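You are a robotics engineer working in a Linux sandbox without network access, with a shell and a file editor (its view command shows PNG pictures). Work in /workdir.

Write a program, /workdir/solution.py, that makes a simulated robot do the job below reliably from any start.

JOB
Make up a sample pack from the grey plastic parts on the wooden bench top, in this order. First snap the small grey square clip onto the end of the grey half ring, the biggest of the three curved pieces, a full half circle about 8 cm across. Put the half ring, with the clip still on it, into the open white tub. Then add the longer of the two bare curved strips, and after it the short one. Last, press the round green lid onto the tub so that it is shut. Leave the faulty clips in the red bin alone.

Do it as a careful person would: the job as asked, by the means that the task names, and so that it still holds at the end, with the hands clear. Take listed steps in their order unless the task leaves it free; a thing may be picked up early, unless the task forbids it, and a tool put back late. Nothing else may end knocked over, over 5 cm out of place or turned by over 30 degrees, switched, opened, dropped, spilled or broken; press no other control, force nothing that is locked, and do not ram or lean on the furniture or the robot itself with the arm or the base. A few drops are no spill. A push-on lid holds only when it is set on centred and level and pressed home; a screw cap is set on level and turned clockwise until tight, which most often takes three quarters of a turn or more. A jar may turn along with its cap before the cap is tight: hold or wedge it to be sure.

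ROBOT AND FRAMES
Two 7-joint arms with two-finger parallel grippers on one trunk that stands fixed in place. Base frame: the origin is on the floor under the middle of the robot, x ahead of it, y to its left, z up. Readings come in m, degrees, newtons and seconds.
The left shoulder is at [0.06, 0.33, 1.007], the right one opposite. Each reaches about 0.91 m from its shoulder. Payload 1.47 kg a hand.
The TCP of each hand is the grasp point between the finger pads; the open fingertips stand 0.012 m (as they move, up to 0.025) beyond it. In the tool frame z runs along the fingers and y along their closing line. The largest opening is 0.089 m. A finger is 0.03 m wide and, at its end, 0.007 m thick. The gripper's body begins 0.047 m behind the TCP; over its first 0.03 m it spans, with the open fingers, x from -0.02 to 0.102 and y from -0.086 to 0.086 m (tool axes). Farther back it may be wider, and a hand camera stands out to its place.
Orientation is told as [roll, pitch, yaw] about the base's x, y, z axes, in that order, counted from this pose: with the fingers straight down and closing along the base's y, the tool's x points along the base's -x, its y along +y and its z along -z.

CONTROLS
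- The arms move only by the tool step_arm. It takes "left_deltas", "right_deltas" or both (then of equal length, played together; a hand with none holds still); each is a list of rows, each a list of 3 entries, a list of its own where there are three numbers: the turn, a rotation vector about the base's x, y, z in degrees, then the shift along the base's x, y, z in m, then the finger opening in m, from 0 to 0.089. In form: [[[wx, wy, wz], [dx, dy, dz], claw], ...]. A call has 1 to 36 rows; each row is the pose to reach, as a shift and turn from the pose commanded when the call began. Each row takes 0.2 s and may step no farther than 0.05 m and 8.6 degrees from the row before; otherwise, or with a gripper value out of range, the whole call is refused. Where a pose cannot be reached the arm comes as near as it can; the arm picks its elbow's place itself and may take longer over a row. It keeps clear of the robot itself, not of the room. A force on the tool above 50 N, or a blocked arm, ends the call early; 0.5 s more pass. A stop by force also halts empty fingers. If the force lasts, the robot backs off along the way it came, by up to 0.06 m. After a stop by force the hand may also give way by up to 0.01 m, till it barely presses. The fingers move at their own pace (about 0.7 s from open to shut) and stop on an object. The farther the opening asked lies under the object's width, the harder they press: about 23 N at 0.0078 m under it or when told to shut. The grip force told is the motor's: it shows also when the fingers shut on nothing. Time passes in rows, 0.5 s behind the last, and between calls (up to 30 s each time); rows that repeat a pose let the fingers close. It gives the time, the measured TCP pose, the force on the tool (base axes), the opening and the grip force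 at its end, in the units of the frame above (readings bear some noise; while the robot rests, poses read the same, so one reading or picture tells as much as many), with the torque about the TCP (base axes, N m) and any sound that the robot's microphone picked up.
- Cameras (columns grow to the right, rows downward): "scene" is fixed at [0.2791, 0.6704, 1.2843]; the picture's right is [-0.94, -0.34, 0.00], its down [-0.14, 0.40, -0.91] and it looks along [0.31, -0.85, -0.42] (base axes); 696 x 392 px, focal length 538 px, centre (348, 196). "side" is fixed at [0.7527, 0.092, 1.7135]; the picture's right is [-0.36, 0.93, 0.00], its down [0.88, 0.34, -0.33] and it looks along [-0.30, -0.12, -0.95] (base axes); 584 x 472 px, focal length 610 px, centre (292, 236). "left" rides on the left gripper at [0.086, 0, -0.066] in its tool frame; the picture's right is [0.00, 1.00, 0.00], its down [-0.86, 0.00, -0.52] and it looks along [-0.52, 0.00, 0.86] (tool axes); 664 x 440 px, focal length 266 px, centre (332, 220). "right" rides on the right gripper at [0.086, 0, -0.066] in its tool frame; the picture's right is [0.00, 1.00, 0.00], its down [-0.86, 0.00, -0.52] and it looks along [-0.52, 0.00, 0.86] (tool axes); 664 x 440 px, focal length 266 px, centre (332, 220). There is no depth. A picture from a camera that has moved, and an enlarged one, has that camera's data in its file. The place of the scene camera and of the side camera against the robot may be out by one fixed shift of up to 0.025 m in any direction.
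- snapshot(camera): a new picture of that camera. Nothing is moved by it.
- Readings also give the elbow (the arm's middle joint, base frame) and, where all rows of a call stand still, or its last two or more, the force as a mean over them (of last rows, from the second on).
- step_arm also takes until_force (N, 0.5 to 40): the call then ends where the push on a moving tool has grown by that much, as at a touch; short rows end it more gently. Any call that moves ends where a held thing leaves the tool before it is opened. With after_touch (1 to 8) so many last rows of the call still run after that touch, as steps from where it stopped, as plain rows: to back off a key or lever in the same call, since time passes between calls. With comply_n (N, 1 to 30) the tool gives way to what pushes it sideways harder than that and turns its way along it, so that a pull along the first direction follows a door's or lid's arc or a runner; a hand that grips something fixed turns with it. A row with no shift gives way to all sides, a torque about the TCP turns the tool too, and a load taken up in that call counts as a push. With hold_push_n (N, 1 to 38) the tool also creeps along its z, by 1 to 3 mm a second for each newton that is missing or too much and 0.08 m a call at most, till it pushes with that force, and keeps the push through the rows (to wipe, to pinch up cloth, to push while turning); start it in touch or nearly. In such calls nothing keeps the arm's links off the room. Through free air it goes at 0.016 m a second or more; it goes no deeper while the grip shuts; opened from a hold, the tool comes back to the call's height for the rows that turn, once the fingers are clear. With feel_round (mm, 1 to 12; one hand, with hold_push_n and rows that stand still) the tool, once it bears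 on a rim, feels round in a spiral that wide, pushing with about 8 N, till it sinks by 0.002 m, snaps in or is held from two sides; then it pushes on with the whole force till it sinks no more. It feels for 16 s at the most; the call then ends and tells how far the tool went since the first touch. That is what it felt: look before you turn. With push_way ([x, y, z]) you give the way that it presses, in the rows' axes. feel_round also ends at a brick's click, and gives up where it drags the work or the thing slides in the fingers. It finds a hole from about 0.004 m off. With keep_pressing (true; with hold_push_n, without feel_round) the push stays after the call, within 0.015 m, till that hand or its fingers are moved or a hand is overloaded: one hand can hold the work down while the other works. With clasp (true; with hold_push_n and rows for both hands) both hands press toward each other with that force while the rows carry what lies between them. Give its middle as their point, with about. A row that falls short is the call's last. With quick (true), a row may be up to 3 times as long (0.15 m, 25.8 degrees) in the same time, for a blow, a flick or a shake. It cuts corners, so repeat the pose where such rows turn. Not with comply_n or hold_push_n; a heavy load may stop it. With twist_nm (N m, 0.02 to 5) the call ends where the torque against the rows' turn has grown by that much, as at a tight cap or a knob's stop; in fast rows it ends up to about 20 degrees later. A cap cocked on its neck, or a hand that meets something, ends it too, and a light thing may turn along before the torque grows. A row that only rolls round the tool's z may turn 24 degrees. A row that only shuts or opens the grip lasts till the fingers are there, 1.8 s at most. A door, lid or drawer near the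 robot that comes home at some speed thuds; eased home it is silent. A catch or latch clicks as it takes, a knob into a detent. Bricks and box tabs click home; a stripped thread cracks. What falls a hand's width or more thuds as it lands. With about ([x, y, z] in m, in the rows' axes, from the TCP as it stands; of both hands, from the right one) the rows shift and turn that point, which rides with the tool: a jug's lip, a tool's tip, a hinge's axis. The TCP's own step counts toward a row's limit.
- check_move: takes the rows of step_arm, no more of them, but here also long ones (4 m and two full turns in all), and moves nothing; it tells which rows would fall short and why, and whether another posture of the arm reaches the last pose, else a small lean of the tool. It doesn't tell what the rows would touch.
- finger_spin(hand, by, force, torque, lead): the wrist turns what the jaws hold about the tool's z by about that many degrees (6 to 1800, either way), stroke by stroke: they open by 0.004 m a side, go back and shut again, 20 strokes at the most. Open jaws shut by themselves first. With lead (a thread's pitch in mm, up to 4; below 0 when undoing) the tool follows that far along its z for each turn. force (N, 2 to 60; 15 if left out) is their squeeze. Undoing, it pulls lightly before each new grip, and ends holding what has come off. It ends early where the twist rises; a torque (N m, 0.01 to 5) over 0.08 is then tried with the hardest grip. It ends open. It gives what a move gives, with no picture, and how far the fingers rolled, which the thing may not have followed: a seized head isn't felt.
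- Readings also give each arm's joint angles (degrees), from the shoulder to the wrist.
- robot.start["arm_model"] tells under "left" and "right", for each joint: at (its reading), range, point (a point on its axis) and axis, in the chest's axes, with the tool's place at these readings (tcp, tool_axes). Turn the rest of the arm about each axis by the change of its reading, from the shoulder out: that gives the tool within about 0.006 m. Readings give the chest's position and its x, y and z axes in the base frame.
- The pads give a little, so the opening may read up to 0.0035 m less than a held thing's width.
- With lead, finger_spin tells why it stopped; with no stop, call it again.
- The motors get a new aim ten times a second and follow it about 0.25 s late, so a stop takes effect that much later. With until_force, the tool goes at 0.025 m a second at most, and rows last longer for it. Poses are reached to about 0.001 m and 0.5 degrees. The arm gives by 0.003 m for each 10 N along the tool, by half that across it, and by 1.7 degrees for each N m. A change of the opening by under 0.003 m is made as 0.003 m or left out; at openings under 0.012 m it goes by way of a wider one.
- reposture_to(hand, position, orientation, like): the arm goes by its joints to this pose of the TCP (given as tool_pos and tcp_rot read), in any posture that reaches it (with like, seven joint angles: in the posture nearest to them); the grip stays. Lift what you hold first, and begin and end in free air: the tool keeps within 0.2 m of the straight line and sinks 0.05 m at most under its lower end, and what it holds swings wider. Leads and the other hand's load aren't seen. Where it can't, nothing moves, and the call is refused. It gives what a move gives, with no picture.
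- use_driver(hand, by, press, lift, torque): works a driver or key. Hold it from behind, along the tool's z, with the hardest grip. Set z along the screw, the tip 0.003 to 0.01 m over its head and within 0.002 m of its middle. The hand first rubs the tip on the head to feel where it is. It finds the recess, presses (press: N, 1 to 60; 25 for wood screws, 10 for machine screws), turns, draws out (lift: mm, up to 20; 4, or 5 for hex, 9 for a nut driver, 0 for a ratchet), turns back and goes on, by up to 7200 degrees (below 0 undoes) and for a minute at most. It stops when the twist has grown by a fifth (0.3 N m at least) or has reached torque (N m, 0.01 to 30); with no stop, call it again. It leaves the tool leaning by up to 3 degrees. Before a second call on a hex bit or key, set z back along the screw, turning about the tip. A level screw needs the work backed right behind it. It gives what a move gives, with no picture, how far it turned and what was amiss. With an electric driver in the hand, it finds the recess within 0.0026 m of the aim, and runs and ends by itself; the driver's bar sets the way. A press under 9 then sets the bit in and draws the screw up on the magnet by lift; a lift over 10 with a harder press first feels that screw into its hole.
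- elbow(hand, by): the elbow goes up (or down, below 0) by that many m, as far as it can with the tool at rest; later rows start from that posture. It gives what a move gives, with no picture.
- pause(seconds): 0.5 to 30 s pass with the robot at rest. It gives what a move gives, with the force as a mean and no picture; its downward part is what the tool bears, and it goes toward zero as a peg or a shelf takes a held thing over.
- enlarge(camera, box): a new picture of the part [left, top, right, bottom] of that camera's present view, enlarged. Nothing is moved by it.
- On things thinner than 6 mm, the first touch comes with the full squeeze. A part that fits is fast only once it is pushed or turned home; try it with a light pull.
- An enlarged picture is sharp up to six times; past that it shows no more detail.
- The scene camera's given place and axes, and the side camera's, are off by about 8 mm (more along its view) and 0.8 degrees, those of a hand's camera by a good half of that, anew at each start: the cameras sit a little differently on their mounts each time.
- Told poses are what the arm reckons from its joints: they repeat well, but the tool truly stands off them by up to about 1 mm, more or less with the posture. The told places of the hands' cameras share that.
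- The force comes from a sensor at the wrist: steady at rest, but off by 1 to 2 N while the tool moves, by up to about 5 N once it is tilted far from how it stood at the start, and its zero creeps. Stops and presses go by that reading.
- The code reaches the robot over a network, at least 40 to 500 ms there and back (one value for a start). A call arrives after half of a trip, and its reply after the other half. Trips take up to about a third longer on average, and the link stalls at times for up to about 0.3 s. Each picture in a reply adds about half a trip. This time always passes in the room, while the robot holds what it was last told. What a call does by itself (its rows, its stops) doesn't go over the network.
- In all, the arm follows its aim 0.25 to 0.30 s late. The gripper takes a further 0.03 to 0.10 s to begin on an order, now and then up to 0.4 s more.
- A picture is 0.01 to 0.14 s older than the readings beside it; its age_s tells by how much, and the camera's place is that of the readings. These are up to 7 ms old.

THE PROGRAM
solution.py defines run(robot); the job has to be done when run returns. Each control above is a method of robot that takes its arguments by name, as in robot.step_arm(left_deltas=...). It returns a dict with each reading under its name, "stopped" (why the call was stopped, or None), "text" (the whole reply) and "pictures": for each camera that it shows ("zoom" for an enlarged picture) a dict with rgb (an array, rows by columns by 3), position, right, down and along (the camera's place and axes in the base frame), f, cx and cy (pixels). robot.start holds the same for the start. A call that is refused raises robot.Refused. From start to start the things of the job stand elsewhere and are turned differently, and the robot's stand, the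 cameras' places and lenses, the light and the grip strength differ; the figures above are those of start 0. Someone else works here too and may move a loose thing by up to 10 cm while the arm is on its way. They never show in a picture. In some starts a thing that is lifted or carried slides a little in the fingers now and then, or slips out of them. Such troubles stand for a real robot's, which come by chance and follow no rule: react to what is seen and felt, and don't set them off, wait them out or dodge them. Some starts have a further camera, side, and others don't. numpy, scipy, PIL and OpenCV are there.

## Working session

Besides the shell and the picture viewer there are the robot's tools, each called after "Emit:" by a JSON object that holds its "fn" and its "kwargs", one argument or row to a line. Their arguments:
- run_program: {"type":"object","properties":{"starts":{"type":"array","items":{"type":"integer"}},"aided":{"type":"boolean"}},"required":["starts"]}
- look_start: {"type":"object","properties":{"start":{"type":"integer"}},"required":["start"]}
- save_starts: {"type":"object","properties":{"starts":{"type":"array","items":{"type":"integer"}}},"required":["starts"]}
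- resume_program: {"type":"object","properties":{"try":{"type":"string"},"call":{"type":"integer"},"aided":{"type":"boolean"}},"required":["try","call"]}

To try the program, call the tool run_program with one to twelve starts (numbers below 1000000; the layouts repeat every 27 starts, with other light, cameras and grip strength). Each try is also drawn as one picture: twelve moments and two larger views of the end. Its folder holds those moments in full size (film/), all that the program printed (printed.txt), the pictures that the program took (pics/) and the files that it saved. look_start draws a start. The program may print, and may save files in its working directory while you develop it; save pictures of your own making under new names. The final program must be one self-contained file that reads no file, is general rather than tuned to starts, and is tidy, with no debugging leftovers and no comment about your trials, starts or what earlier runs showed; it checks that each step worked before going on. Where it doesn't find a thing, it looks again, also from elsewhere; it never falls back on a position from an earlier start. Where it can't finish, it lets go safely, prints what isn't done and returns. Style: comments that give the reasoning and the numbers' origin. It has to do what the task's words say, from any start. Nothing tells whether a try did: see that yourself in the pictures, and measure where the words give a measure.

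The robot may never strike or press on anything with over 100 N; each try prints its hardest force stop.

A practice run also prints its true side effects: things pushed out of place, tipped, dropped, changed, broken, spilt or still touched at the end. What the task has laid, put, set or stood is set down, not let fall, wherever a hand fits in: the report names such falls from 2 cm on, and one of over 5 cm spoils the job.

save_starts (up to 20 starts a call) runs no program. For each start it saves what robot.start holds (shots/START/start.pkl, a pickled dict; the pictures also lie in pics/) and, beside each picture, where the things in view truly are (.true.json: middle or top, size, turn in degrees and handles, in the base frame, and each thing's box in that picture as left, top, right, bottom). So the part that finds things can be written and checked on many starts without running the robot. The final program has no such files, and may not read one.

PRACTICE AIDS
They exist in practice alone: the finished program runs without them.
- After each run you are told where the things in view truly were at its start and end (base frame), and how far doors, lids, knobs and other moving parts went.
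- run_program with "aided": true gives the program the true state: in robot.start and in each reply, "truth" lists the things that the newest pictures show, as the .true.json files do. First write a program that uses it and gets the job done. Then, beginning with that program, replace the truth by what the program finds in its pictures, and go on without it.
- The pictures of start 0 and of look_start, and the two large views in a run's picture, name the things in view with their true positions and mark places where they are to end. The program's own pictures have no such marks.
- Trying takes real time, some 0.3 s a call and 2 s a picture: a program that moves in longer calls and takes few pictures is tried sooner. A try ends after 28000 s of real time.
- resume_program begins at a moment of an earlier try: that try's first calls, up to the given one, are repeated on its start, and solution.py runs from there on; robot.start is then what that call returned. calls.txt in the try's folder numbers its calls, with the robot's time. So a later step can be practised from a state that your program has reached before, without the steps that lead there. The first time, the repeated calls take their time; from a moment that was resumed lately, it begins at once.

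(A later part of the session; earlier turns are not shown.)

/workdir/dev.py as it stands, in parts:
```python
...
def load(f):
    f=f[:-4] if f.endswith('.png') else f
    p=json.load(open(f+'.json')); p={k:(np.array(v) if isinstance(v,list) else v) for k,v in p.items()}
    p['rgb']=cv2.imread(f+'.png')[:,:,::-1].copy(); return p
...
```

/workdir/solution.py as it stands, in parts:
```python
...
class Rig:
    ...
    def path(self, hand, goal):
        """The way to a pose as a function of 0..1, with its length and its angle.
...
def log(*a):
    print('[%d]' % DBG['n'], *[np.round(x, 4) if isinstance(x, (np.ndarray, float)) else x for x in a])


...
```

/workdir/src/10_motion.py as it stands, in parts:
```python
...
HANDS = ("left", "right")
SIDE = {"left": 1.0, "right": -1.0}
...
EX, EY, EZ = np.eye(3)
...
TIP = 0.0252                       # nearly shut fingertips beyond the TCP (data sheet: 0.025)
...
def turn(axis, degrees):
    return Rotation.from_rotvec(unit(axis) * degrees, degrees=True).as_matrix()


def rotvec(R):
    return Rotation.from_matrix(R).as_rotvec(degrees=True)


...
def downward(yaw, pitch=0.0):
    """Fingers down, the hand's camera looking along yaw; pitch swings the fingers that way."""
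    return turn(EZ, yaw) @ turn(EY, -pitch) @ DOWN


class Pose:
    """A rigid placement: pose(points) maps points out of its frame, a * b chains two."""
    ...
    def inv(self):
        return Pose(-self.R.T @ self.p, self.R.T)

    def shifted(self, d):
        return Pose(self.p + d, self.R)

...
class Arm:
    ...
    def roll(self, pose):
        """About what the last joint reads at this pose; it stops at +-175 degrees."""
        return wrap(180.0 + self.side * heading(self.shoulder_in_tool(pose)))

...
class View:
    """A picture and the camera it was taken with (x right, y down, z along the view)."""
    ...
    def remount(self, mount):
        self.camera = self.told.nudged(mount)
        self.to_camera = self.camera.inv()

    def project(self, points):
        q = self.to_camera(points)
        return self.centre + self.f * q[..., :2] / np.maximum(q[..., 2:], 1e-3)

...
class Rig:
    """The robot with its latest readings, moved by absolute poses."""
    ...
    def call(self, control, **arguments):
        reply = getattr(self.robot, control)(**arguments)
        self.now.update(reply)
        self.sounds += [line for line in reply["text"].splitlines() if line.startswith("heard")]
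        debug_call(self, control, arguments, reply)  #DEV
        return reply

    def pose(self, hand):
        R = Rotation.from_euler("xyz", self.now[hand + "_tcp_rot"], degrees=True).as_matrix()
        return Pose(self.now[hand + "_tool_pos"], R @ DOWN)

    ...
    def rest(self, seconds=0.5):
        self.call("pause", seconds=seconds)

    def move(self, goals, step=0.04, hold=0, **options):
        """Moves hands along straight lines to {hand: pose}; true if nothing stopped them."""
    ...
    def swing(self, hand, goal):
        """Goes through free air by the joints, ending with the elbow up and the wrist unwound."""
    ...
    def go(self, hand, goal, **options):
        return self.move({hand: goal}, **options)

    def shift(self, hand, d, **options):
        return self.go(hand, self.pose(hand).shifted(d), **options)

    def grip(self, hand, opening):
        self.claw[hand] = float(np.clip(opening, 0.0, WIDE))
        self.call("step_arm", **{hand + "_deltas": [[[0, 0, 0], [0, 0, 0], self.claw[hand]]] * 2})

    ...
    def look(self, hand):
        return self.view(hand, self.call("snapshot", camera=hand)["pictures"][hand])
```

View /workdir/v/a.png

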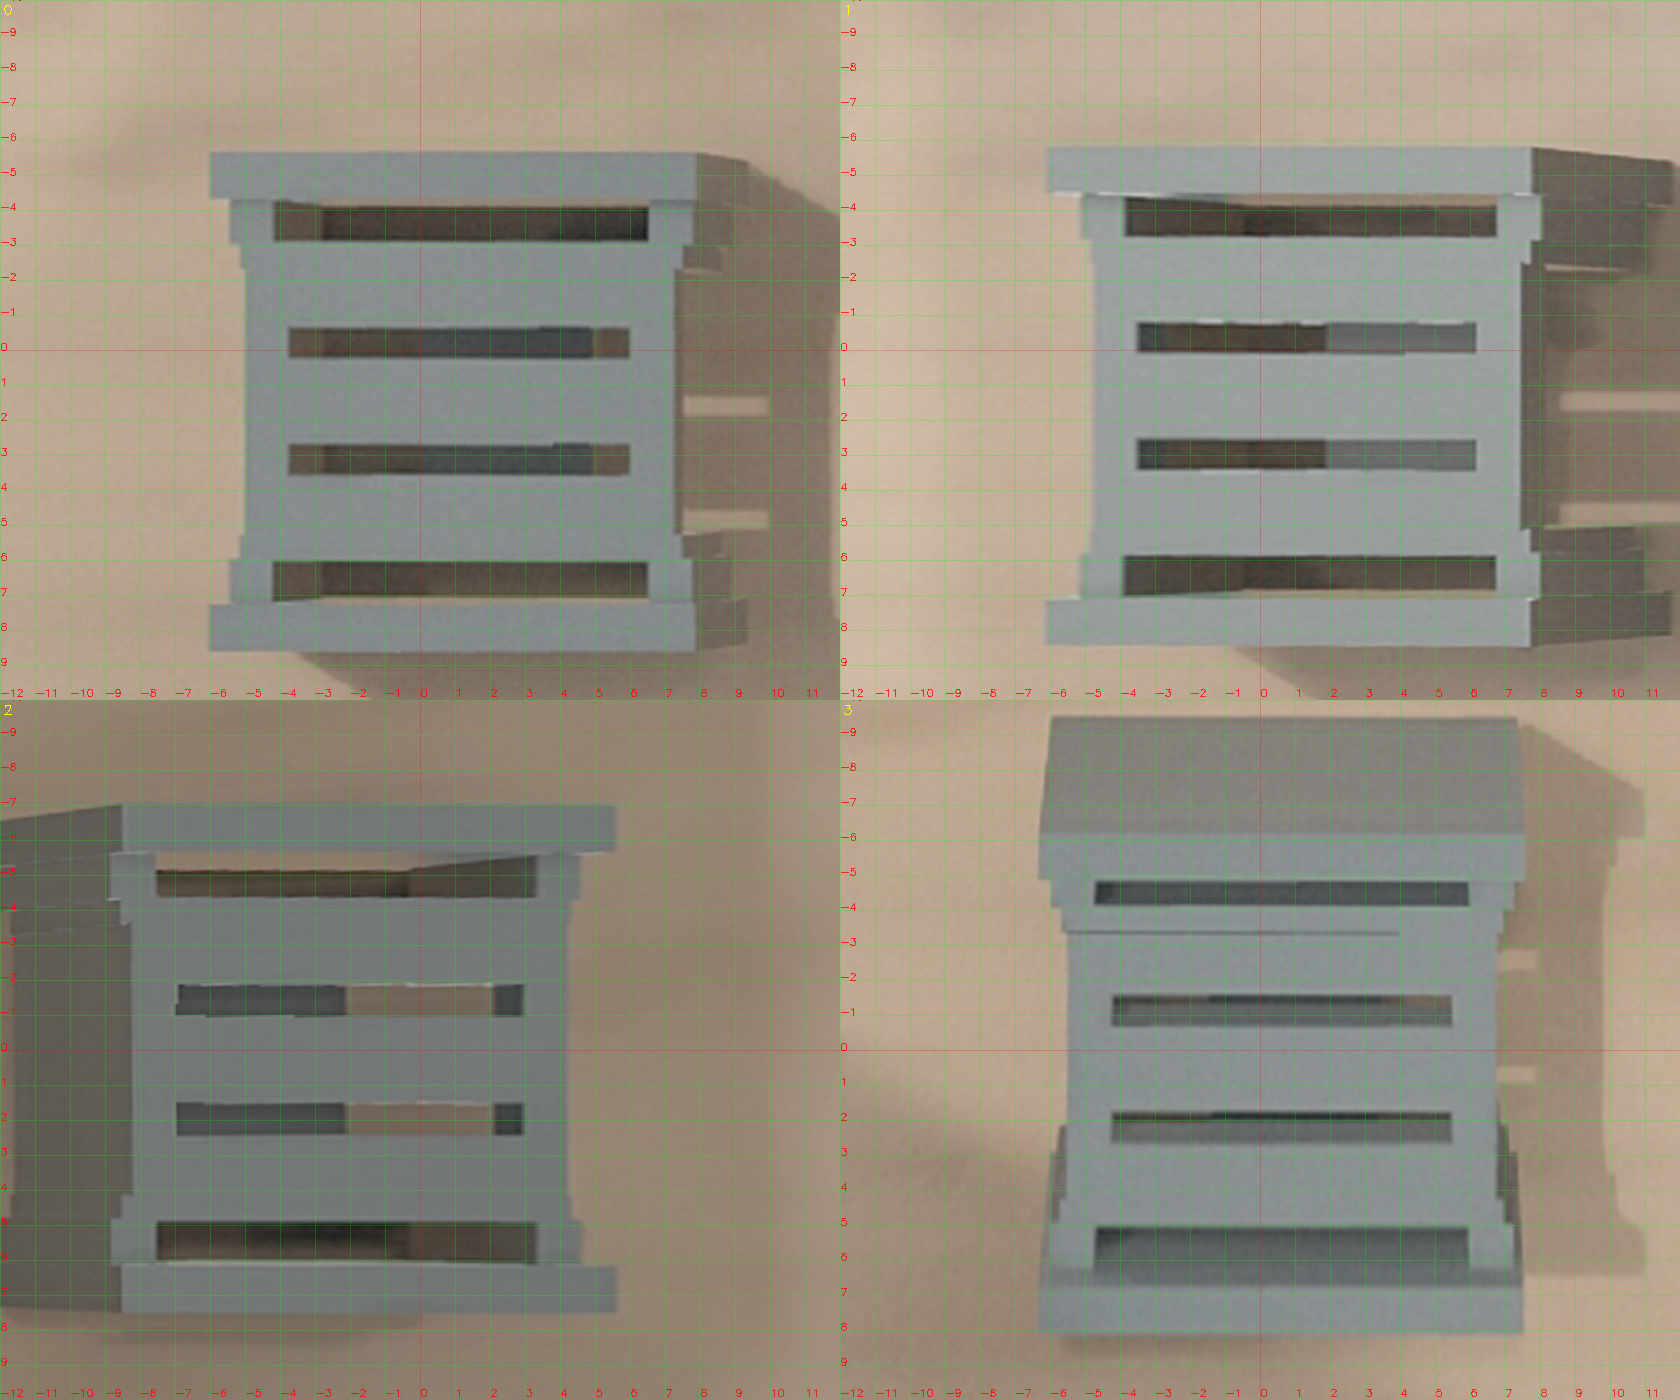

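```bash
cd /workdir; ls; cat src/10_motion.py
```

```text
base.py
dev.py
e1.py
kin.py
mont.py
off.py
pics
runs
shots
solution.py
src
start0
t1.py
t2.py
tab.py
v
import cv2
import numpy as np
from scipy.optimize import least_squares
from scipy.spatial.transform import Rotation

HANDS = ("left", "right")
SIDE = {"left": 1.0, "right": -1.0}
OTHER = {"left": "right", "right": "left"}
EX, EY, EZ = np.eye(3)
DOWN = np.diag([-1.0, 1.0, -1.0])  # tool axes at orientation [0, 0, 0]
WIDE = 0.089                       # largest opening
TIP = 0.0252                       # nearly shut fingertips beyond the TCP (data sheet: 0.025)


class Trouble(Exception):
    """A step did not work out; whoever catches this looks again or gives up."""


def unit(v):
    return np.asarray(v, float) / np.linalg.norm(v)


def turn(axis, degrees):
    return Rotation.from_rotvec(unit(axis) * degrees, degrees=True).as_matrix()


def rotvec(R):
    return Rotation.from_matrix(R).as_rotvec(degrees=True)


def from_rotvec(w):
    return Rotation.from_rotvec(w, degrees=True).as_matrix()


def wrap(degrees):
    return (degrees + 180.0) % 360.0 - 180.0


def heading(v):
    return float(np.degrees(np.arctan2(v[1], v[0])))


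def level(degrees):
    """The horizontal unit vector with this heading."""
    return np.array([np.cos(np.radians(degrees)), np.sin(np.radians(degrees)), 0.0])


def downward(yaw, pitch=0.0):
    """Fingers down, the hand's camera looking along yaw; pitch swings the fingers that way."""
    return turn(EZ, yaw) @ turn(EY, -pitch) @ DOWN


class Pose:
    """A rigid placement: pose(points) maps points out of its frame, a * b chains two."""

    def __init__(self, p=(0.0, 0.0, 0.0), R=np.eye(3)):
        self.p, self.R = np.array(p, float), np.array(R, float)

    def __call__(self, points):
        return np.asarray(points, float) @ self.R.T + self.p

    def __mul__(self, other):
        return Pose(self(other.p), self.R @ other.R)

    def inv(self):
        return Pose(-self.R.T @ self.p, self.R.T)

    def shifted(self, d):
        return Pose(self.p + d, self.R)

    def nudged(self, x):
        """Shifted by x[:3] (mm) and turned by x[3:] (degrees), both in its own axes."""
        return self * Pose(np.asarray(x[:3]) / 1000.0, from_rotvec(x[3:]))


class Arm:
    """Reach and wrist roll of one arm, from the link lengths in the robot's arm model."""

    def __init__(self, start, hand):
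        model = start["arm_model"][hand]
        joints = np.array(model["point"])
        self.side = SIDE[hand]
        self.shoulder = np.array(start["chest position"]) + joints[0]
        self.span = np.linalg.norm(joints[3] - joints[0]) + np.linalg.norm(joints[5] - joints[3])
        self.tool = np.linalg.norm(np.array(model["tcp"]) - joints[6])
        back = np.array(model["tool_axes"])[2]
        to_wrist = joints[5] - np.array(model["tcp"])
        self.behind = -to_wrist @ back
        self.aside = np.linalg.norm(to_wrist + self.behind * back)

    def shoulder_in_tool(self, pose):
        return pose.inv()(self.shoulder) + self.behind * EZ

    def spare(self, pose):
        """Reach left over at this pose; the wrist joint can sit anywhere round the tool's axis."""
        s = self.shoulder_in_tool(pose)
        return self.span - np.hypot(np.hypot(s[0], s[1]) - self.aside, s[2])

    def roll(self, pose):
        """About what the last joint reads at this pose; it stops at +-175 degrees."""
        return wrap(180.0 + self.side * heading(self.shoulder_in_tool(pose)))

    def posture(self, pose):
        """Joint angles that say "elbow up, arm toward its wrist, last joint within its range"."""
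        wrist = pose.p - self.behind * pose.R[:, 2]
        return [-self.side * heading(wrist - self.shoulder), 25.0, 0.0, 90.0, 0.0, 60.0,
                float(np.clip(self.roll(pose), -160.0, 160.0))]


class View:
    """A picture and the camera it was taken with (x right, y down, z along the view)."""

    def __init__(self, picture, tool, mount):
        self.rgb = np.asarray(picture["rgb"])
        self.f = picture["f"]
        # OpenCV counts from a pixel's middle, the camera's data from its corner.
        self.centre = np.array([picture["cx"], picture["cy"]]) - 0.5
        axes = np.column_stack([picture["right"], picture["down"], picture["along"]])
        self.told = Pose(picture["position"], Rotation.from_matrix(axes).as_matrix())
        self.tool = tool
        self.remount(mount)

    def remount(self, mount):
        self.camera = self.told.nudged(mount)
        self.to_camera = self.camera.inv()

    def project(self, points):
        q = self.to_camera(points)
        return self.centre + self.f * q[..., :2] / np.maximum(q[..., 2:], 1e-3)

    def rays(self, pixels):
        xy = (np.asarray(pixels, float) - self.centre) / self.f
        return np.concatenate([xy, np.ones_like(xy[..., :1])], -1) @ self.camera.R.T

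    def on_plane(self, pixels, z):
        d = self.rays(pixels)
        return self.camera.p + d * ((z - self.camera.p[2]) / d[..., 2:])

    def sample(self, image, points, outside=0.0):
        """The values of an image (of this view's size) at points in the room."""
        return sample(image, self.project(points), outside)


def sample(image, pixels, outside=0.0):
    uv = np.asarray(pixels, np.float32)
    shape = uv.shape[:-1]
    if uv.ndim != 3:
        uv = uv.reshape(1, -1, 2)
    values = cv2.remap(image, uv, None, cv2.INTER_LINEAR, borderMode=cv2.BORDER_CONSTANT,
                       borderValue=(outside,) * 3)
    return values.reshape(shape + image.shape[2:])


class Rig:
    """The robot with its latest readings, moved by absolute poses."""

    def __init__(self, robot):
        self.robot = robot
        self.now = dict(robot.start)
        self.arm = {h: Arm(robot.start, h) for h in HANDS}
        self.claw = {h: min(WIDE, self.opening(h)) for h in HANDS}
        self.mount = {h: np.zeros(6) for h in HANDS}  # true camera against the told one
        self.sounds = []

    def call(self, control, **arguments):
        reply = getattr(self.robot, control)(**arguments)
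        self.now.update(reply)
        self.sounds += [line for line in reply["text"].splitlines() if line.startswith("heard")]
        debug_call(self, control, arguments, reply)  #DEV
        return reply

    def pose(self, hand):
        R = Rotation.from_euler("xyz", self.now[hand + "_tcp_rot"], degrees=True).as_matrix()
        return Pose(self.now[hand + "_tool_pos"], R @ DOWN)

    def opening(self, hand):
        return self.now[hand + "_opening"]

    def force(self, hand):
        return np.array(self.now[hand + "_wrist_force"])

    def rest(self, seconds=0.5):
        self.call("pause", seconds=seconds)

    def move(self, goals, step=0.04, hold=0, **options):
        """Moves hands along straight lines to {hand: pose}; true if nothing stopped them."""
        ways = {h: (rotvec(goal.R @ self.pose(h).R.T), goal.p - self.pose(h).p)
                for h, goal in goals.items()}
        rows = int(np.ceil(max(max(np.linalg.norm(d) / step, np.linalg.norm(w) / 8.0, 1.0)
                               for w, d in ways.values())))
        for first in range(0, rows, 36 - hold):  # a call takes 36 rows
            shares = [k / rows for k in range(1, min(36 - hold, rows - first) + 1)]
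            shares += shares[-1:] * (hold if first + len(shares) == rows else 0)
            deltas = {h + "_deltas": [[(w * s).tolist(), (d * s).tolist(), self.claw[h]]
                                      for s in shares] for h, (w, d) in ways.items()}
            if self.call("step_arm", **deltas, **options)["stopped"]:
                return False
        return True

    def swing(self, hand, goal):
        """Goes through free air by the joints, ending with the elbow up and the wrist unwound."""
        angles = Rotation.from_matrix(goal.R @ DOWN).as_euler("xyz", degrees=True)
        try:
            self.call("reposture_to", hand=hand, position=goal.p.tolist(),
                      orientation=angles.tolist(), like=self.arm[hand].posture(goal))
        except self.robot.Refused as refusal:
            log('refused', refusal)  #DEV
            self.go(hand, goal)

    def go(self, hand, goal, **options):
        return self.move({hand: goal}, **options)

    def shift(self, hand, d, **options):
        return self.go(hand, self.pose(hand).shifted(d), **options)

    def grip(self, hand, opening):
        self.claw[hand] = float(np.clip(opening, 0.0, WIDE))
        self.call("step_arm", **{hand + "_deltas": [[[0, 0, 0], [0, 0, 0], self.claw[hand]]] * 2})

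    def view(self, hand, picture):
        view = View(picture, self.pose(hand), self.mount[hand])
        view.hand, view.opening = hand, self.opening(hand)
        debug_view(view)  #DEV
        return view

    def look(self, hand):
        return self.view(hand, self.call("snapshot", camera=hand)["pictures"][hand])
```

```bash
cd /workdir; cat src/20_bench.py src/90_dev.py e1.py off.py mont.py dev.py
```

```text
# ---------------------------------------------------------------- the bench and the cameras

def hand_boxes(opening):
    """The gripper as boxes (low corner, high corner) in its tool frame, measured in pictures."""
    gap, out = opening / 2.0, TIP - 0.012 * (opening / WIDE) ** 3  # open fingers stand further back
    boxes = [((-0.026, -0.053, -0.155), (0.026, 0.053, -0.048)),   # body
             ((0.070, -0.016, -0.102), (0.110, 0.016, -0.064))]    # camera
    for x, y0, y1, z0, z1 in ((0.016, 0.0, 0.0065, 0.0, 0.041),    # pad
                              (0.009, 0.0, 0.013, 0.009, 0.044),   # its carrier
                              (0.014, 0.0, 0.020, 0.044, 0.050),   # links, widening upward
                              (0.014, 0.0, 0.028, 0.050, 0.057),
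                              (0.007, 0.0, 0.040, 0.057, 0.060),
                              (0.007, 0.0, 0.052, 0.060, 0.075)):
        y1 = min(gap + y1, 0.086)
        boxes += [((-x, gap + y0, out - z1), (x, y1, out - z0)),
                  ((-x, -y1, out - z1), (x, -gap - y0, out - z0))]
    return boxes


def corners(box):
    return np.array([[box[i][0], box[j][1], box[k][2]] for i in (0, 1) for j in (0, 1) for k in (0, 1)])


def fill_hull(mask, pixels):
    hull = cv2.convexHull(np.clip(pixels, -5000, 5000).astype(np.float32))
    cv2.fillConvexPoly(mask, np.round(hull * 16).astype(np.int32), 1, shift=4)


def past_fingers(view, margin=0.004):
    """1 where the view is not covered by the hand's own fingers."""
    mask = np.zeros(view.rgb.shape[:2], np.uint8)
    for low, high in hand_boxes(view.opening)[2:]:
        fill_hull(mask, view.project(view.tool(corners((np.add(low, -margin), np.add(high, margin))))))
    return 1.0 - mask.astype(np.float32)


def shades(view):
    """Brightness, red against blue, and green against both, as logarithms.

    A shadow or the exposure moves only the first, and a colour cast only adds a constant.
    """
    if not hasattr(view, "shades"):
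        r, g, b = cv2.split(np.log(cv2.GaussianBlur(view.rgb.astype(np.float32), (0, 0), 0.6) + 6.0))
        view.shades = cv2.merge([(r + g + b) / 3.0, r - b, g - (r + b) / 2.0])
    return view.shades


class Grid:
    """A raster on a level plane: rows run along x, columns along y."""

    def __init__(self, low, high, cell):
        self.low, self.cell = np.array(low[:2], float), cell
        self.shape = tuple(np.round((np.array(high[:2]) - self.low) / cell).astype(int))

    def points(self, z):
        i, j = np.indices(self.shape)
        return np.dstack([self.low[0] + i * self.cell, self.low[1] + j * self.cell,
                          np.full(self.shape, z)])

    def point(self, index, z):
        return np.append(self.low + np.asarray(index) * self.cell, z)

    def pixels(self, points):
        """Column and row, as OpenCV wants them."""
        return ((np.asarray(points)[..., :2] - self.low) / self.cell)[..., ::-1]


AHEAD = ((0.35, -0.60), (1.05, 0.60))  # what the two arms can reach in front of the robot


def wood_colour(views):
    """The commonest warm colour in these views: the bench top's, under this light and camera."""
    colours = np.concatenate([shades(v)[::3, ::3].reshape(-1, 3) for v in views])
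    colours = colours[(colours[:, 0] > np.percentile(colours[:, 0], 40)), 1:]
    counts, warm, green = np.histogram2d(*colours.T, bins=(55, 30), range=((0.1, 1.2), (-0.3, 0.3)))
    counts = cv2.GaussianBlur(counts, (0, 0), 1.5) * np.clip(warm[:-1, None] / 0.4, 0.0, 1.0) ** 3
    i, j = np.unravel_index(counts.argmax(), counts.shape)
    return np.array([warm[i], green[j]]) + 0.01


def woodness(view, wood):
    """1 where the view shows bare wood, lit or shaded."""
    off = cv2.GaussianBlur(shades(view), (0, 0), 0.8)[..., 1:] - wood
    return ((np.abs(off[..., 0]) < 0.13) & (np.abs(off[..., 1]) < 0.08)) * past_fingers(view)


def grain(view, wood, points, blur):
    """The wood's grain as seen on a plane, evened out in brightness, and where it is seen."""
    bare = view.sample(woodness(view, wood), points) > 0.99
    light = view.sample(shades(view), points)[..., 0]
    weight = bare.astype(np.float32)

    def smooth(sigma):
        return cv2.GaussianBlur(light * weight, (0, 0), sigma) / (
            cv2.GaussianBlur(weight, (0, 0), sigma) + 1e-4)

    # Clipping keeps the edges of the arms' moving shadows from outweighing the grain.
    return np.clip(smooth(blur) - smooth(4.0 * blur), -0.03, 0.03) * weight, bare


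def rough_height(views, wood):
    """The height at which the two hands' pictures agree on where there is wood."""
    grid = Grid(*AHEAD, 0.005)
    layers = [(woodness(v, wood[v.hand]), past_fingers(v)) for v in views]
    heights, scores = np.arange(0.60, 1.0, 0.003), []
    for z in heights:
        points = grid.points(z)
        (a, seen_a), (b, seen_b) = [[v.sample(m, points) for m in pair] for v, pair in zip(views, layers)]
        both = (seen_a > 0.99) & (seen_b > 0.99)
        a, b = [m - cv2.GaussianBlur(m, (0, 0), 4.0) for m in (a, b)]
        scores.append(np.sum(a * b * both) / (np.sqrt(np.sum(a * a * both) * np.sum(b * b * both)) + 1e-6))
    return float(heights[np.argmax(scores)])


def grain_matches(views, wood, z, search):
    """Patches of grain found in two views each: (first view, second view, pixels, pixels)."""
    grid, half = Grid(*AHEAD, 0.001), 20
    points = grid.points(z)
    flat = [grain(v, wood[v.hand], points, 1.0) for v in views]
    matches = []
    for a in range(len(views)):
        for b in range(a):
            share = cv2.blur((flat[a][1] & flat[b][1]).astype(np.float32), (2 * half + 1,) * 2)
            here, there, reach = [], [], half + search
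            for i in range(reach, grid.shape[0] - reach, 30):
                for j in range(reach, grid.shape[1] - reach, 30):
                    if share[i, j] < 0.9:
                        continue
                    score = cv2.matchTemplate(flat[b][0][i - reach:i + reach + 1, j - reach:j + reach + 1],
                                              flat[a][0][i - half:i + half + 1, j - half:j + half + 1],
                                              cv2.TM_CCOEFF_NORMED)
                    m, n = np.unravel_index(score.argmax(), score.shape)
                    if score[m, n] < 0.55 or not (0 < m < 2 * search and 0 < n < 2 * search):
                        continue
                    here.append(points[i, j])
                    there.append(grid.point((i + m - search + crest(score[m - 1:m + 2, n]),
                                             j + n - search + crest(score[m, n - 1:n + 2])), z))
            if here:
                matches.append((a, b, views[a].project(np.array(here)), views[b].project(np.array(there))))
    return matches


def crest(three):
    """Where a parabola through three values peaks, counted from the middle one."""
    return 0.5 * (three[0] - three[2]) / min(three[0] - 2.0 * three[1] + three[2], -1e-9)


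def calibrate(views, wood, z):
    """Finds both cameras' true mounts and the bench's height: all views must show the same grain."""
    x = np.zeros(13)
    for search in (16, 4):
        matches = grain_matches(views, wood, z + x[12] / 1000.0, search)

        def misfit(x):
            for v in views:
                v.remount(x[:6] if v.hand == "left" else x[6:12])
            top = z + x[12] / 1000.0
            # Two arms' poses may disagree by a millimetre, so such pairs count less.
            gaps = [(views[a].on_plane(p, top) - views[b].on_plane(q, top))[:, :2].ravel()
                    * (2500.0 if views[a].hand == views[b].hand else 800.0) for a, b, p, q in matches]
            return np.concatenate(gaps + [x[:12] / np.tile([5.0, 5.0, 5.0, 0.5, 0.5, 0.5], 2)])

        x = least_squares(misfit, x, loss="soft_l1").x
        x = least_squares(misfit, x, loss="cauchy").x
        r = misfit(x)[:-12]; log('calib', sum(len(m[2]) for m in matches), np.median(np.abs(r)) / 2.5, np.round(x, 2), z + x[12] / 1000)  #DEV
    misfit(x)
    return {"left": x[:6], "right": x[6:12]}, z + x[12] / 1000.0


import pickle  #DEV
DBG = dict(n=0, v=0, views=[])


def log(*a):
    print('[%d]' % DBG['n'], *[np.round(x, 4) if isinstance(x, (np.ndarray, float)) else x for x in a])


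def debug_call(rig, control, arguments, reply):
    DBG['n'] += 1
    if control in ('snapshot', 'enlarge'):
        return
    hs = [h for h in HANDS if h + '_deltas' in arguments or arguments.get('hand') == h] or HANDS
    extra = [l for l in reply['text'].split('\n') if not l.startswith(('left_', 'right_', 'chest', 't:', 'stopped')) and 'joints allow' not in l]
    n = rig.now
    opts = {k: v for k, v in arguments.items() if not k.endswith('deltas')}
    print('   #%d t%.0f %s' % (DBG['n'], n['t'], control[:5]), opts or '', ' | '.join('%s %s %s F%s op%.4f/%.0f q%s' % (h[0], n[h + '_tool_pos'], n[h + '_tcp_rot'], n[h + '_wrist_force'], n[h + '_opening'], n[h + '_grasp_force'], [int(q) for q in n[h + '_joint angles']]) for h in hs), ('STOP ' + reply['stopped'][:110]) if reply.get('stopped') else '', extra or '')


def debug_view(view):
    view.n = DBG['n']
    d = dict(view.__dict__)
    for k, v in list(d.items()):
        if isinstance(v, Pose):
            d[k] = ('pose', v.p, v.R)
    d['rgb'] = cv2.imencode('.png', view.rgb)[1]
    pickle.dump(d, open('view_%03d.pkl' % DBG['n'], 'wb'))
def run(robot):
    rig = Rig(robot)
    rig.move({h: Pose([0.45, 0.17*SIDE[h], 1.13], downward(0)) for h in HANDS}, hold=1)
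    for h in HANDS: rig.look(h)
    z=0.82
    for (x,y,dz,yaw,pitch) in [(0.60,0.2,0.17,15,0),(0.60,0.15,0.15,90,0),(0.55,0.2,0.16,165,-25),(0.56,0.2,0.15,50,-25)]:
        rig.move({h: Pose([x, y*SIDE[h], z+dz], downward(yaw*SIDE[h],pitch)) for h in HANDS}, hold=2)
        for h in HANDS: rig.look(h)
import glob,pickle,sys,time
src=''.join(open(f).read() for f in sorted(glob.glob('/workdir/src/*.py')))
exec(compile(src,'all','exec'))
open('/tmp/all.py','w').write(src)
from mont import mont
def lv(f):
    d=pickle.load(open(f,'rb')); v=View.__new__(View)
    for k,x in d.items():
        if isinstance(x,tuple) and x and x[0]=='pose': x=Pose(x[1],x[2])
        setattr(v,k,x)
    v.rgb=cv2.imdecode(v.rgb,1); return v
def lvs(d): return [lv(f) for f in sorted(glob.glob(d+'/view_*.pkl'))]
np.set_printoptions(suppress=True,linewidth=200)
def g8(a,lo,hi): return np.clip((a-lo)/(hi-lo)*255,0,255).astype(np.uint8)
import dev
M1={'left':np.array([-4.46,-2.4,3.07,-0.12,-0.14,-0.3]),'right':np.array([1.49,-1.48,0.49,-0.18,-0.3,0.17])}
def oldview(f,h):
    v=View(dev.load(f),None,M1[h]); v.hand=h; v.opening=0.089
    v.tool=v.told*Pose([0.086,0,-0.066],Rotation.from_matrix(np.column_stack([[0,1,0],[-0.856,0,-0.517],[-0.517,0,0.856]])).as_matrix()).inv(); return v
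import sys,cv2,numpy as np
def mont(files,out,cols=3,scale=1.0,labels=None):
    ims=[cv2.imread(f) if isinstance(f,str) else f for f in files]
    ims=[cv2.resize(i,None,fx=scale,fy=scale,interpolation=cv2.INTER_AREA if scale<1 else cv2.INTER_CUBIC) for i in ims]
    h=max(i.shape[0] for i in ims);w=max(i.shape[1] for i in ims)
    rows=(len(ims)+cols-1)//cols
    M=np.zeros((rows*h,cols*w,3),np.uint8)
    for k,i in enumerate(ims):
        if i.ndim==2: i=cv2.cvtColor(i,cv2.COLOR_GRAY2BGR)
        i=i.copy()
        l=labels[k] if labels else (files[k].split('/')[-1] if isinstance(files[k],str) else str(k))
        cv2.putText(i,str(l),(3,14),0,0.45,(0,255,255),1)
        M[k//cols*h:k//cols*h+i.shape[0],k%cols*w:k%cols*w+i.shape[1]]=i
    cv2.imwrite(out,M)
if __name__=='__main__':
    mont(sys.argv[4:],sys.argv[1],int(sys.argv[2]),float(sys.argv[3]))
import json,cv2,numpy as np
def load(f):
    f=f[:-4] if f.endswith('.png') else f
    p=json.load(open(f+'.json')); p={k:(np.array(v) if isinstance(v,list) else v) for k,v in p.items()}
    p['rgb']=cv2.imread(f+'.png')[:,:,::-1].copy(); return p
def proj(pic, P):
    d = np.asarray(P, float) - pic['position']; z = d @ pic['along']
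    return np.stack([pic['cx'] + pic['f']*(d @ pic['right'])/z, pic['cy'] + pic['f']*(d @ pic['down'])/z], -1)
def rect(pic,o,ex,ey,w,h,s=4,grid=10,gam=0.6):
    # orthophoto in the plane o+a*ex+b*ey, a in w (mm), b in h (mm)
    a,b=np.meshgrid(np.arange(w[0],w[1],1/s),np.arange(h[0],h[1],1/s))
    P=np.array(o)+a[...,None]*np.array(ex)/1e3+b[...,None]*np.array(ey)/1e3
    uv=proj(pic,P).astype(np.float32)-0.5
    I=cv2.remap(pic['rgb'][:,:,::-1].copy(),uv[...,0],uv[...,1],cv2.INTER_CUBIC)
    I=(255*(I/255.)**gam).astype(np.uint8)
    if grid:
        J=I.copy()
        for x in range(int(np.ceil(w[0]/grid))*grid,w[1],grid):
            cv2.line(J,(int((x-w[0])*s),0),(int((x-w[0])*s),9999),(0,0,255) if x==0 else (0,255,0),1);cv2.putText(I,str(x),(int((x-w[0])*s),I.shape[0]-4),0,0.35,(0,0,255))
        for y in range(int(np.ceil(h[0]/grid))*grid,h[1],grid):
            cv2.line(J,(0,int((y-h[0])*s)),(9999,int((y-h[0])*s)),(0,0,255) if y==0 else (0,255,0),1);cv2.putText(I,str(y),(0,int((y-h[0])*s)),0,0.35,(0,0,255))
        I=cv2.addWeighted(I,0.75,J,0.25,0)
    return I
```

View /workdir/start0/pics/000_side.png

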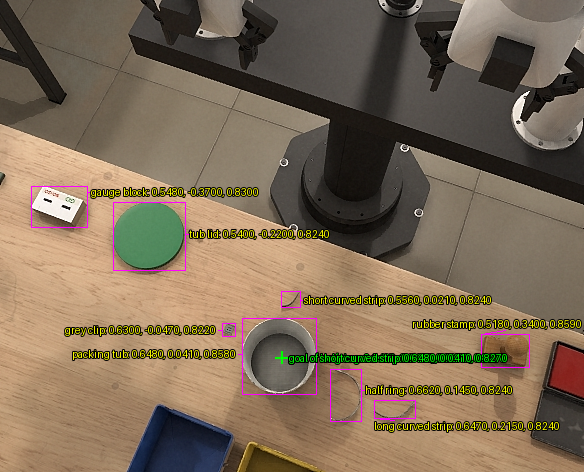

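```bash
cd /workdir; ls runs runs/* | head -80; cat t2.py | head -80; python -c "
import json
d=json.load(open('shots/1/pics/000_right.true.json')) if __import__('os').path.exists('shots/1/pics/000_right.true.json') else None
print(json.dumps(d)[:2500])"; ls shots/1 shots/1/pics
```

```text
runs:
003_start1
004_start1
005_start1
006_start1
007_start1
008_start1
009_start1
009_start10

runs/003_start1:
calls.txt
film
film.png
pics
printed.txt
solution.py

runs/004_start1:
calls.txt
film
film.png
pics
printed.txt
solution.py

runs/005_start1:
calls.txt
film
film.png
pics
printed.txt
solution.py

runs/006_start1:
calls.txt
film
film.png
pics
printed.txt
solution.py

runs/007_start1:
calls.txt
film
film.png
pics
printed.txt
solution.py

runs/008_start1:
calls.txt
film
film.png
pics
printed.txt
solution.py

runs/009_start1:
calls.txt
film
film.png
pics
printed.txt
solution.py
view_002.pkl
view_003.pkl
view_005.pkl
view_006.pkl
view_008.pkl
view_009.pkl
view_011.pkl
view_012.pkl
view_014.pkl
view_015.pkl

runs/009_start10:
calls.txt
film
film.png
from off import *
def line(R,arc,tail,n=200):
    a=np.radians(np.linspace(0,arc,n)); t=np.linspace(tail,0,60,endpoint=False)
    return np.r_[np.c_[t,0*t],np.c_[-R*np.sin(a),R*(1-np.cos(a))]]
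P4='runs/004_start1/pics/';P3='runs/003_start1/pics/'
ims=[]
for name,f,c,x0 in [('ring',P4+'035_zoom',(0.662,0.145),[628,135,-90,34,1]),('ring',P3+'025_zoom',(0.662,0.145),[628,135,-90,34,1]),('ring',P3+'030_zoom',(0.662,0.145),[628,135,-90,34,1]),('ring',P3+'034_zoom',(0.662,0.145),[628,135,-90,34,1]),('long',P4+'042_zoom',(0.647,0.215),[643,237,165,34,1]),('short',P4+'046_zoom',(0.556,0.021),[552,29,172,20,1])]:
    v=oldview(P4 and f,'left'); g=Grid((c[0]-.045,c[1]-.04),(c[0]+.045,c[1]+.04),0.0001); pts=g.points(0.8207+0.007)
    w=v.sample(shades(v)[...,1].copy(),pts,1.0); m=(w<0.06).astype(np.uint8)
    n,lab,st,_=cv2.connectedComponentsWithStats(m); m=lab==1+st[1:,4].argmax()
    Q=pts[m][:,:2]*1e3
    def loc(x):
        d=Q-x[:2]; t=level(x[2])[:2]; n=np.array([-t[1],t[0]]); return d@t,d@n
    def res(x):
        a,b=loc(x); return np.where(a>0,b,x[3]-np.hypot(a,b-x[3])) if name!='ring' else np.where((a>0)&(b<x[3]),b,x[3]-np.hypot(a,b-x[3]))
    r=least_squares(res,x0[:4]); a,b=loc(r.x); ang=np.degrees(np.arctan2(-a,r.x[3]-b))%360
    print(name,np.round(r.x,2),'rms',r.fun.std().round(2),'thick',(r.fun.std()*12**.5).round(2),'tail',a[b<10].max().round(2),'arc',ang[ang<250].max().round(1),'bbox',Q.min(0).round(1),Q.max(0).round(1))
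    ims.append(g8(w,-.2,.6))
for f,h in [(P4+'016_zoom','right'),(P4+'006_zoom','right'),(P4+'023_zoom','left'),(P3+'004_zoom','right')]:
    v=oldview(f,h); p=dict(dev.load(f)); p.update(position=v.camera.p,right=v.camera.R[:,0],down=v.camera.R[:,1],along=v.camera.R[:,2])
    ims.append(dev.rect(p,[0.63,-0.047,0.8207+0.0043],[0,1,0],[1,0,0],(-12,12),(-10,10),35,1))
mont(ims[6:],'v/a.png',2,1)
{"time_s": 0.0, "things": [{"name": "half ring", "centre": [0.662, 0.145, 0.824], "size": [0.007, 0.068, 0.047], "yaw": -103.0, "tilt": 90, "foot_top_z": [0.82, 0.827], "box": [484, 272, 507, 298]}, {"name": "packing tub", "centre": [0.842, -0.281, 0.858], "size": [0.1, 0.098, 0.075], "yaw": -58.0, "tilt": 0, "foot_top_z": [0.82, 0.895], "box": [271, 326, 316, 380]}, {"name": "long curved strip", "centre": [0.647, 0.215, 0.824], "size": [0.007, 0.039, 0.047], "yaw": -168.0, "tilt": 90, "foot_top_z": [0.82, 0.827], "box": [515, 273, 547, 288]}, {"name": "short curved strip", "centre": [0.556, 0.021, 0.824], "size": [0.007, 0.014, 0.033], "yaw": -154.0, "tilt": 90, "foot_top_z": [0.82, 0.827], "box": [439, 237, 453, 253]}, {"name": "tub lid", "centre": [0.54, -0.22, 0.824], "size": [0.11, 0.11, 0.009], "yaw": 180.0, "tilt": 0, "foot_top_z": [0.82, 0.829], "box": [288, 212, 348, 263]}, {"name": "rubber stamp", "centre": [0.518, 0.34, 0.859], "size": [0.062, 0.032, 0.078], "yaw": -85.0, "tilt": 0, "foot_top_z": [0.82, 0.898], "handles": [[0.518, 0.34, 0.881]], "box": [606, 219, 664, 257]}, {"name": "gauge block", "centre": [0.548, -0.37, 0.83], "size": [0.07, 0.04, 0.02], "yaw": -90.0, "tilt": 0, "foot_top_z": [0.82, 0.84], "box": [214, 232, 259, 256]}, {"name": "grey clip", "centre": [0.63, -0.047, 0.822], "size": [0.014, 0.004, 0.014], "yaw": 180.0, "tilt": 90, "foot_top_z": [0.82, 0.824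], "box": [400, 270, 408, 277]}]}
shots/1:
pics
start.pkl

shots/1/pics:
000_left.json
000_left.png
000_left.true.json
000_right.json
000_right.png
000_right.true.json
000_scene.json
000_scene.png
000_scene.true.json
000_side.json
000_side.png
000_side.true.json
```

```bash
cd /workdir; python - <<'E'
s=open('src/10_motion.py').read()
s+='''
    def zoom(self, hand, point, times=6.0):
        """An enlarged picture round a point in the room."""
        size = np.array(self.size[hand])
        half = size / times / 2.0
        middle = np.clip(self.blind_view(hand).project(point), half, size - half)
        box = np.round(np.concatenate([middle - half, middle + half])).astype(int).tolist()
        return self.view(hand, self.call("enlarge", camera=hand, box=box)["pictures"]["zoom"])

    def blind_view(self, hand):
        """The hand's camera where it is now, to aim with; its picture is an old one."""
        view = copy.copy(self.first[hand])
        view.tool = self.pose(hand)
        view.told = view.tool * self.first[hand].tool.inv() * self.first[hand].told
        view.remount(self.mount[hand])
        return view
'''
s=s.replace('import cv2\n','import copy\n\nimport cv2\n',1)
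s=s.replace("        self.sounds = []\n","""        self.first = {h: View(robot.start["pictures"][h], self.pose(h), self.mount[h]) for h in HANDS}
        self.size = {h: self.first[h].rgb.shape[1::-1] for h in HANDS}
        self.sounds = []
""")
open('src/10_motion.py','w').write(s)
E
cat > e2.py <<'E'
M1={'left':np.array([-4.46,-2.4,3.07,-0.12,-0.14,-0.3]),'right':np.array([1.49,-1.48,0.49,-0.18,-0.3,0.17])}
def run(robot):
    rig = Rig(robot); rig.mount=M1
    z=0.82
    ring=Pose([0.6295,0.131,z+0.0035],turn(EZ,-87))
    clip=Pose([0.63,-0.047+0.007,z+0.00215],turn(EZ,90))  # origin mouth, x out of the mouth
    a=np.radians(36); R=0.0335; r=0.0314
    g=ring([-r*np.sin(a),R-r*np.cos(a),0]); g[2]=z+TIP
    GL=Pose(g,downward(-87-36+180))
    g=clip([-0.018,0,0]); g[2]=z+TIP
    GR=Pose(g,downward(-90))
    rig.claw={'left':0.02,'right':0.026}
    rig.swing('left',GL.shifted([0,0.03,0.08])); rig.swing('right',GR.shifted([0,-0.08,0.08]))
    held={}
    for h,G,part in (('left',GL,ring),('right',GR,clip)):
        rig.go(h,G.shifted([0,0,0.04]),hold=1)
        rig.go(h,G.shifted([0,0,0.008]),hold=2)
        rig.zoom(h,part.p,4)
        rig.go(h,G.shifted([0,0,-0.004]),step=0.002,until_force=3)
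        rig.grip(h,0); rig.rest()
        held[h]=rig.pose(h).inv()*part
        log(h,held[h].p,rotvec(held[h].R))
        rig.zoom(h,part.p,6)
        rig.shift(h,[0,0.06*SIDE[h],0.07])
        rig.zoom(h,(rig.pose(h)*held[h]).p,6)
    J=Pose([0.56,0.03,0.90],turn(EZ,0)@turn(EX,-45))
    L=J*Pose([-0.0125,0,0])*held['left'].inv()
    C=Pose([0.04,0,0],np.column_stack([-EX,-EZ,-EY]))
    Rr=J*C*held['right'].inv()
    log(L.p,L.R,Rr.p,Rr.R,rig.arm['left'].roll(L),rig.arm['right'].roll(Rr))
    rig.swing('left',L.shifted([0,0.06,0.03])); rig.swing('right',Rr.shifted([0,-0.06,0.03]))
    rig.move({'left':L,'right':Rr},hold=2)
    for h in HANDS: rig.look(h)
    rig.shift('right',J.R@[-0.036,0,0],hold=2,step=0.01)
    for h in HANDS: rig.zoom(h,J.p)
E
cat src/*.py e2.py > solution.py
```

```text
(no output)
```

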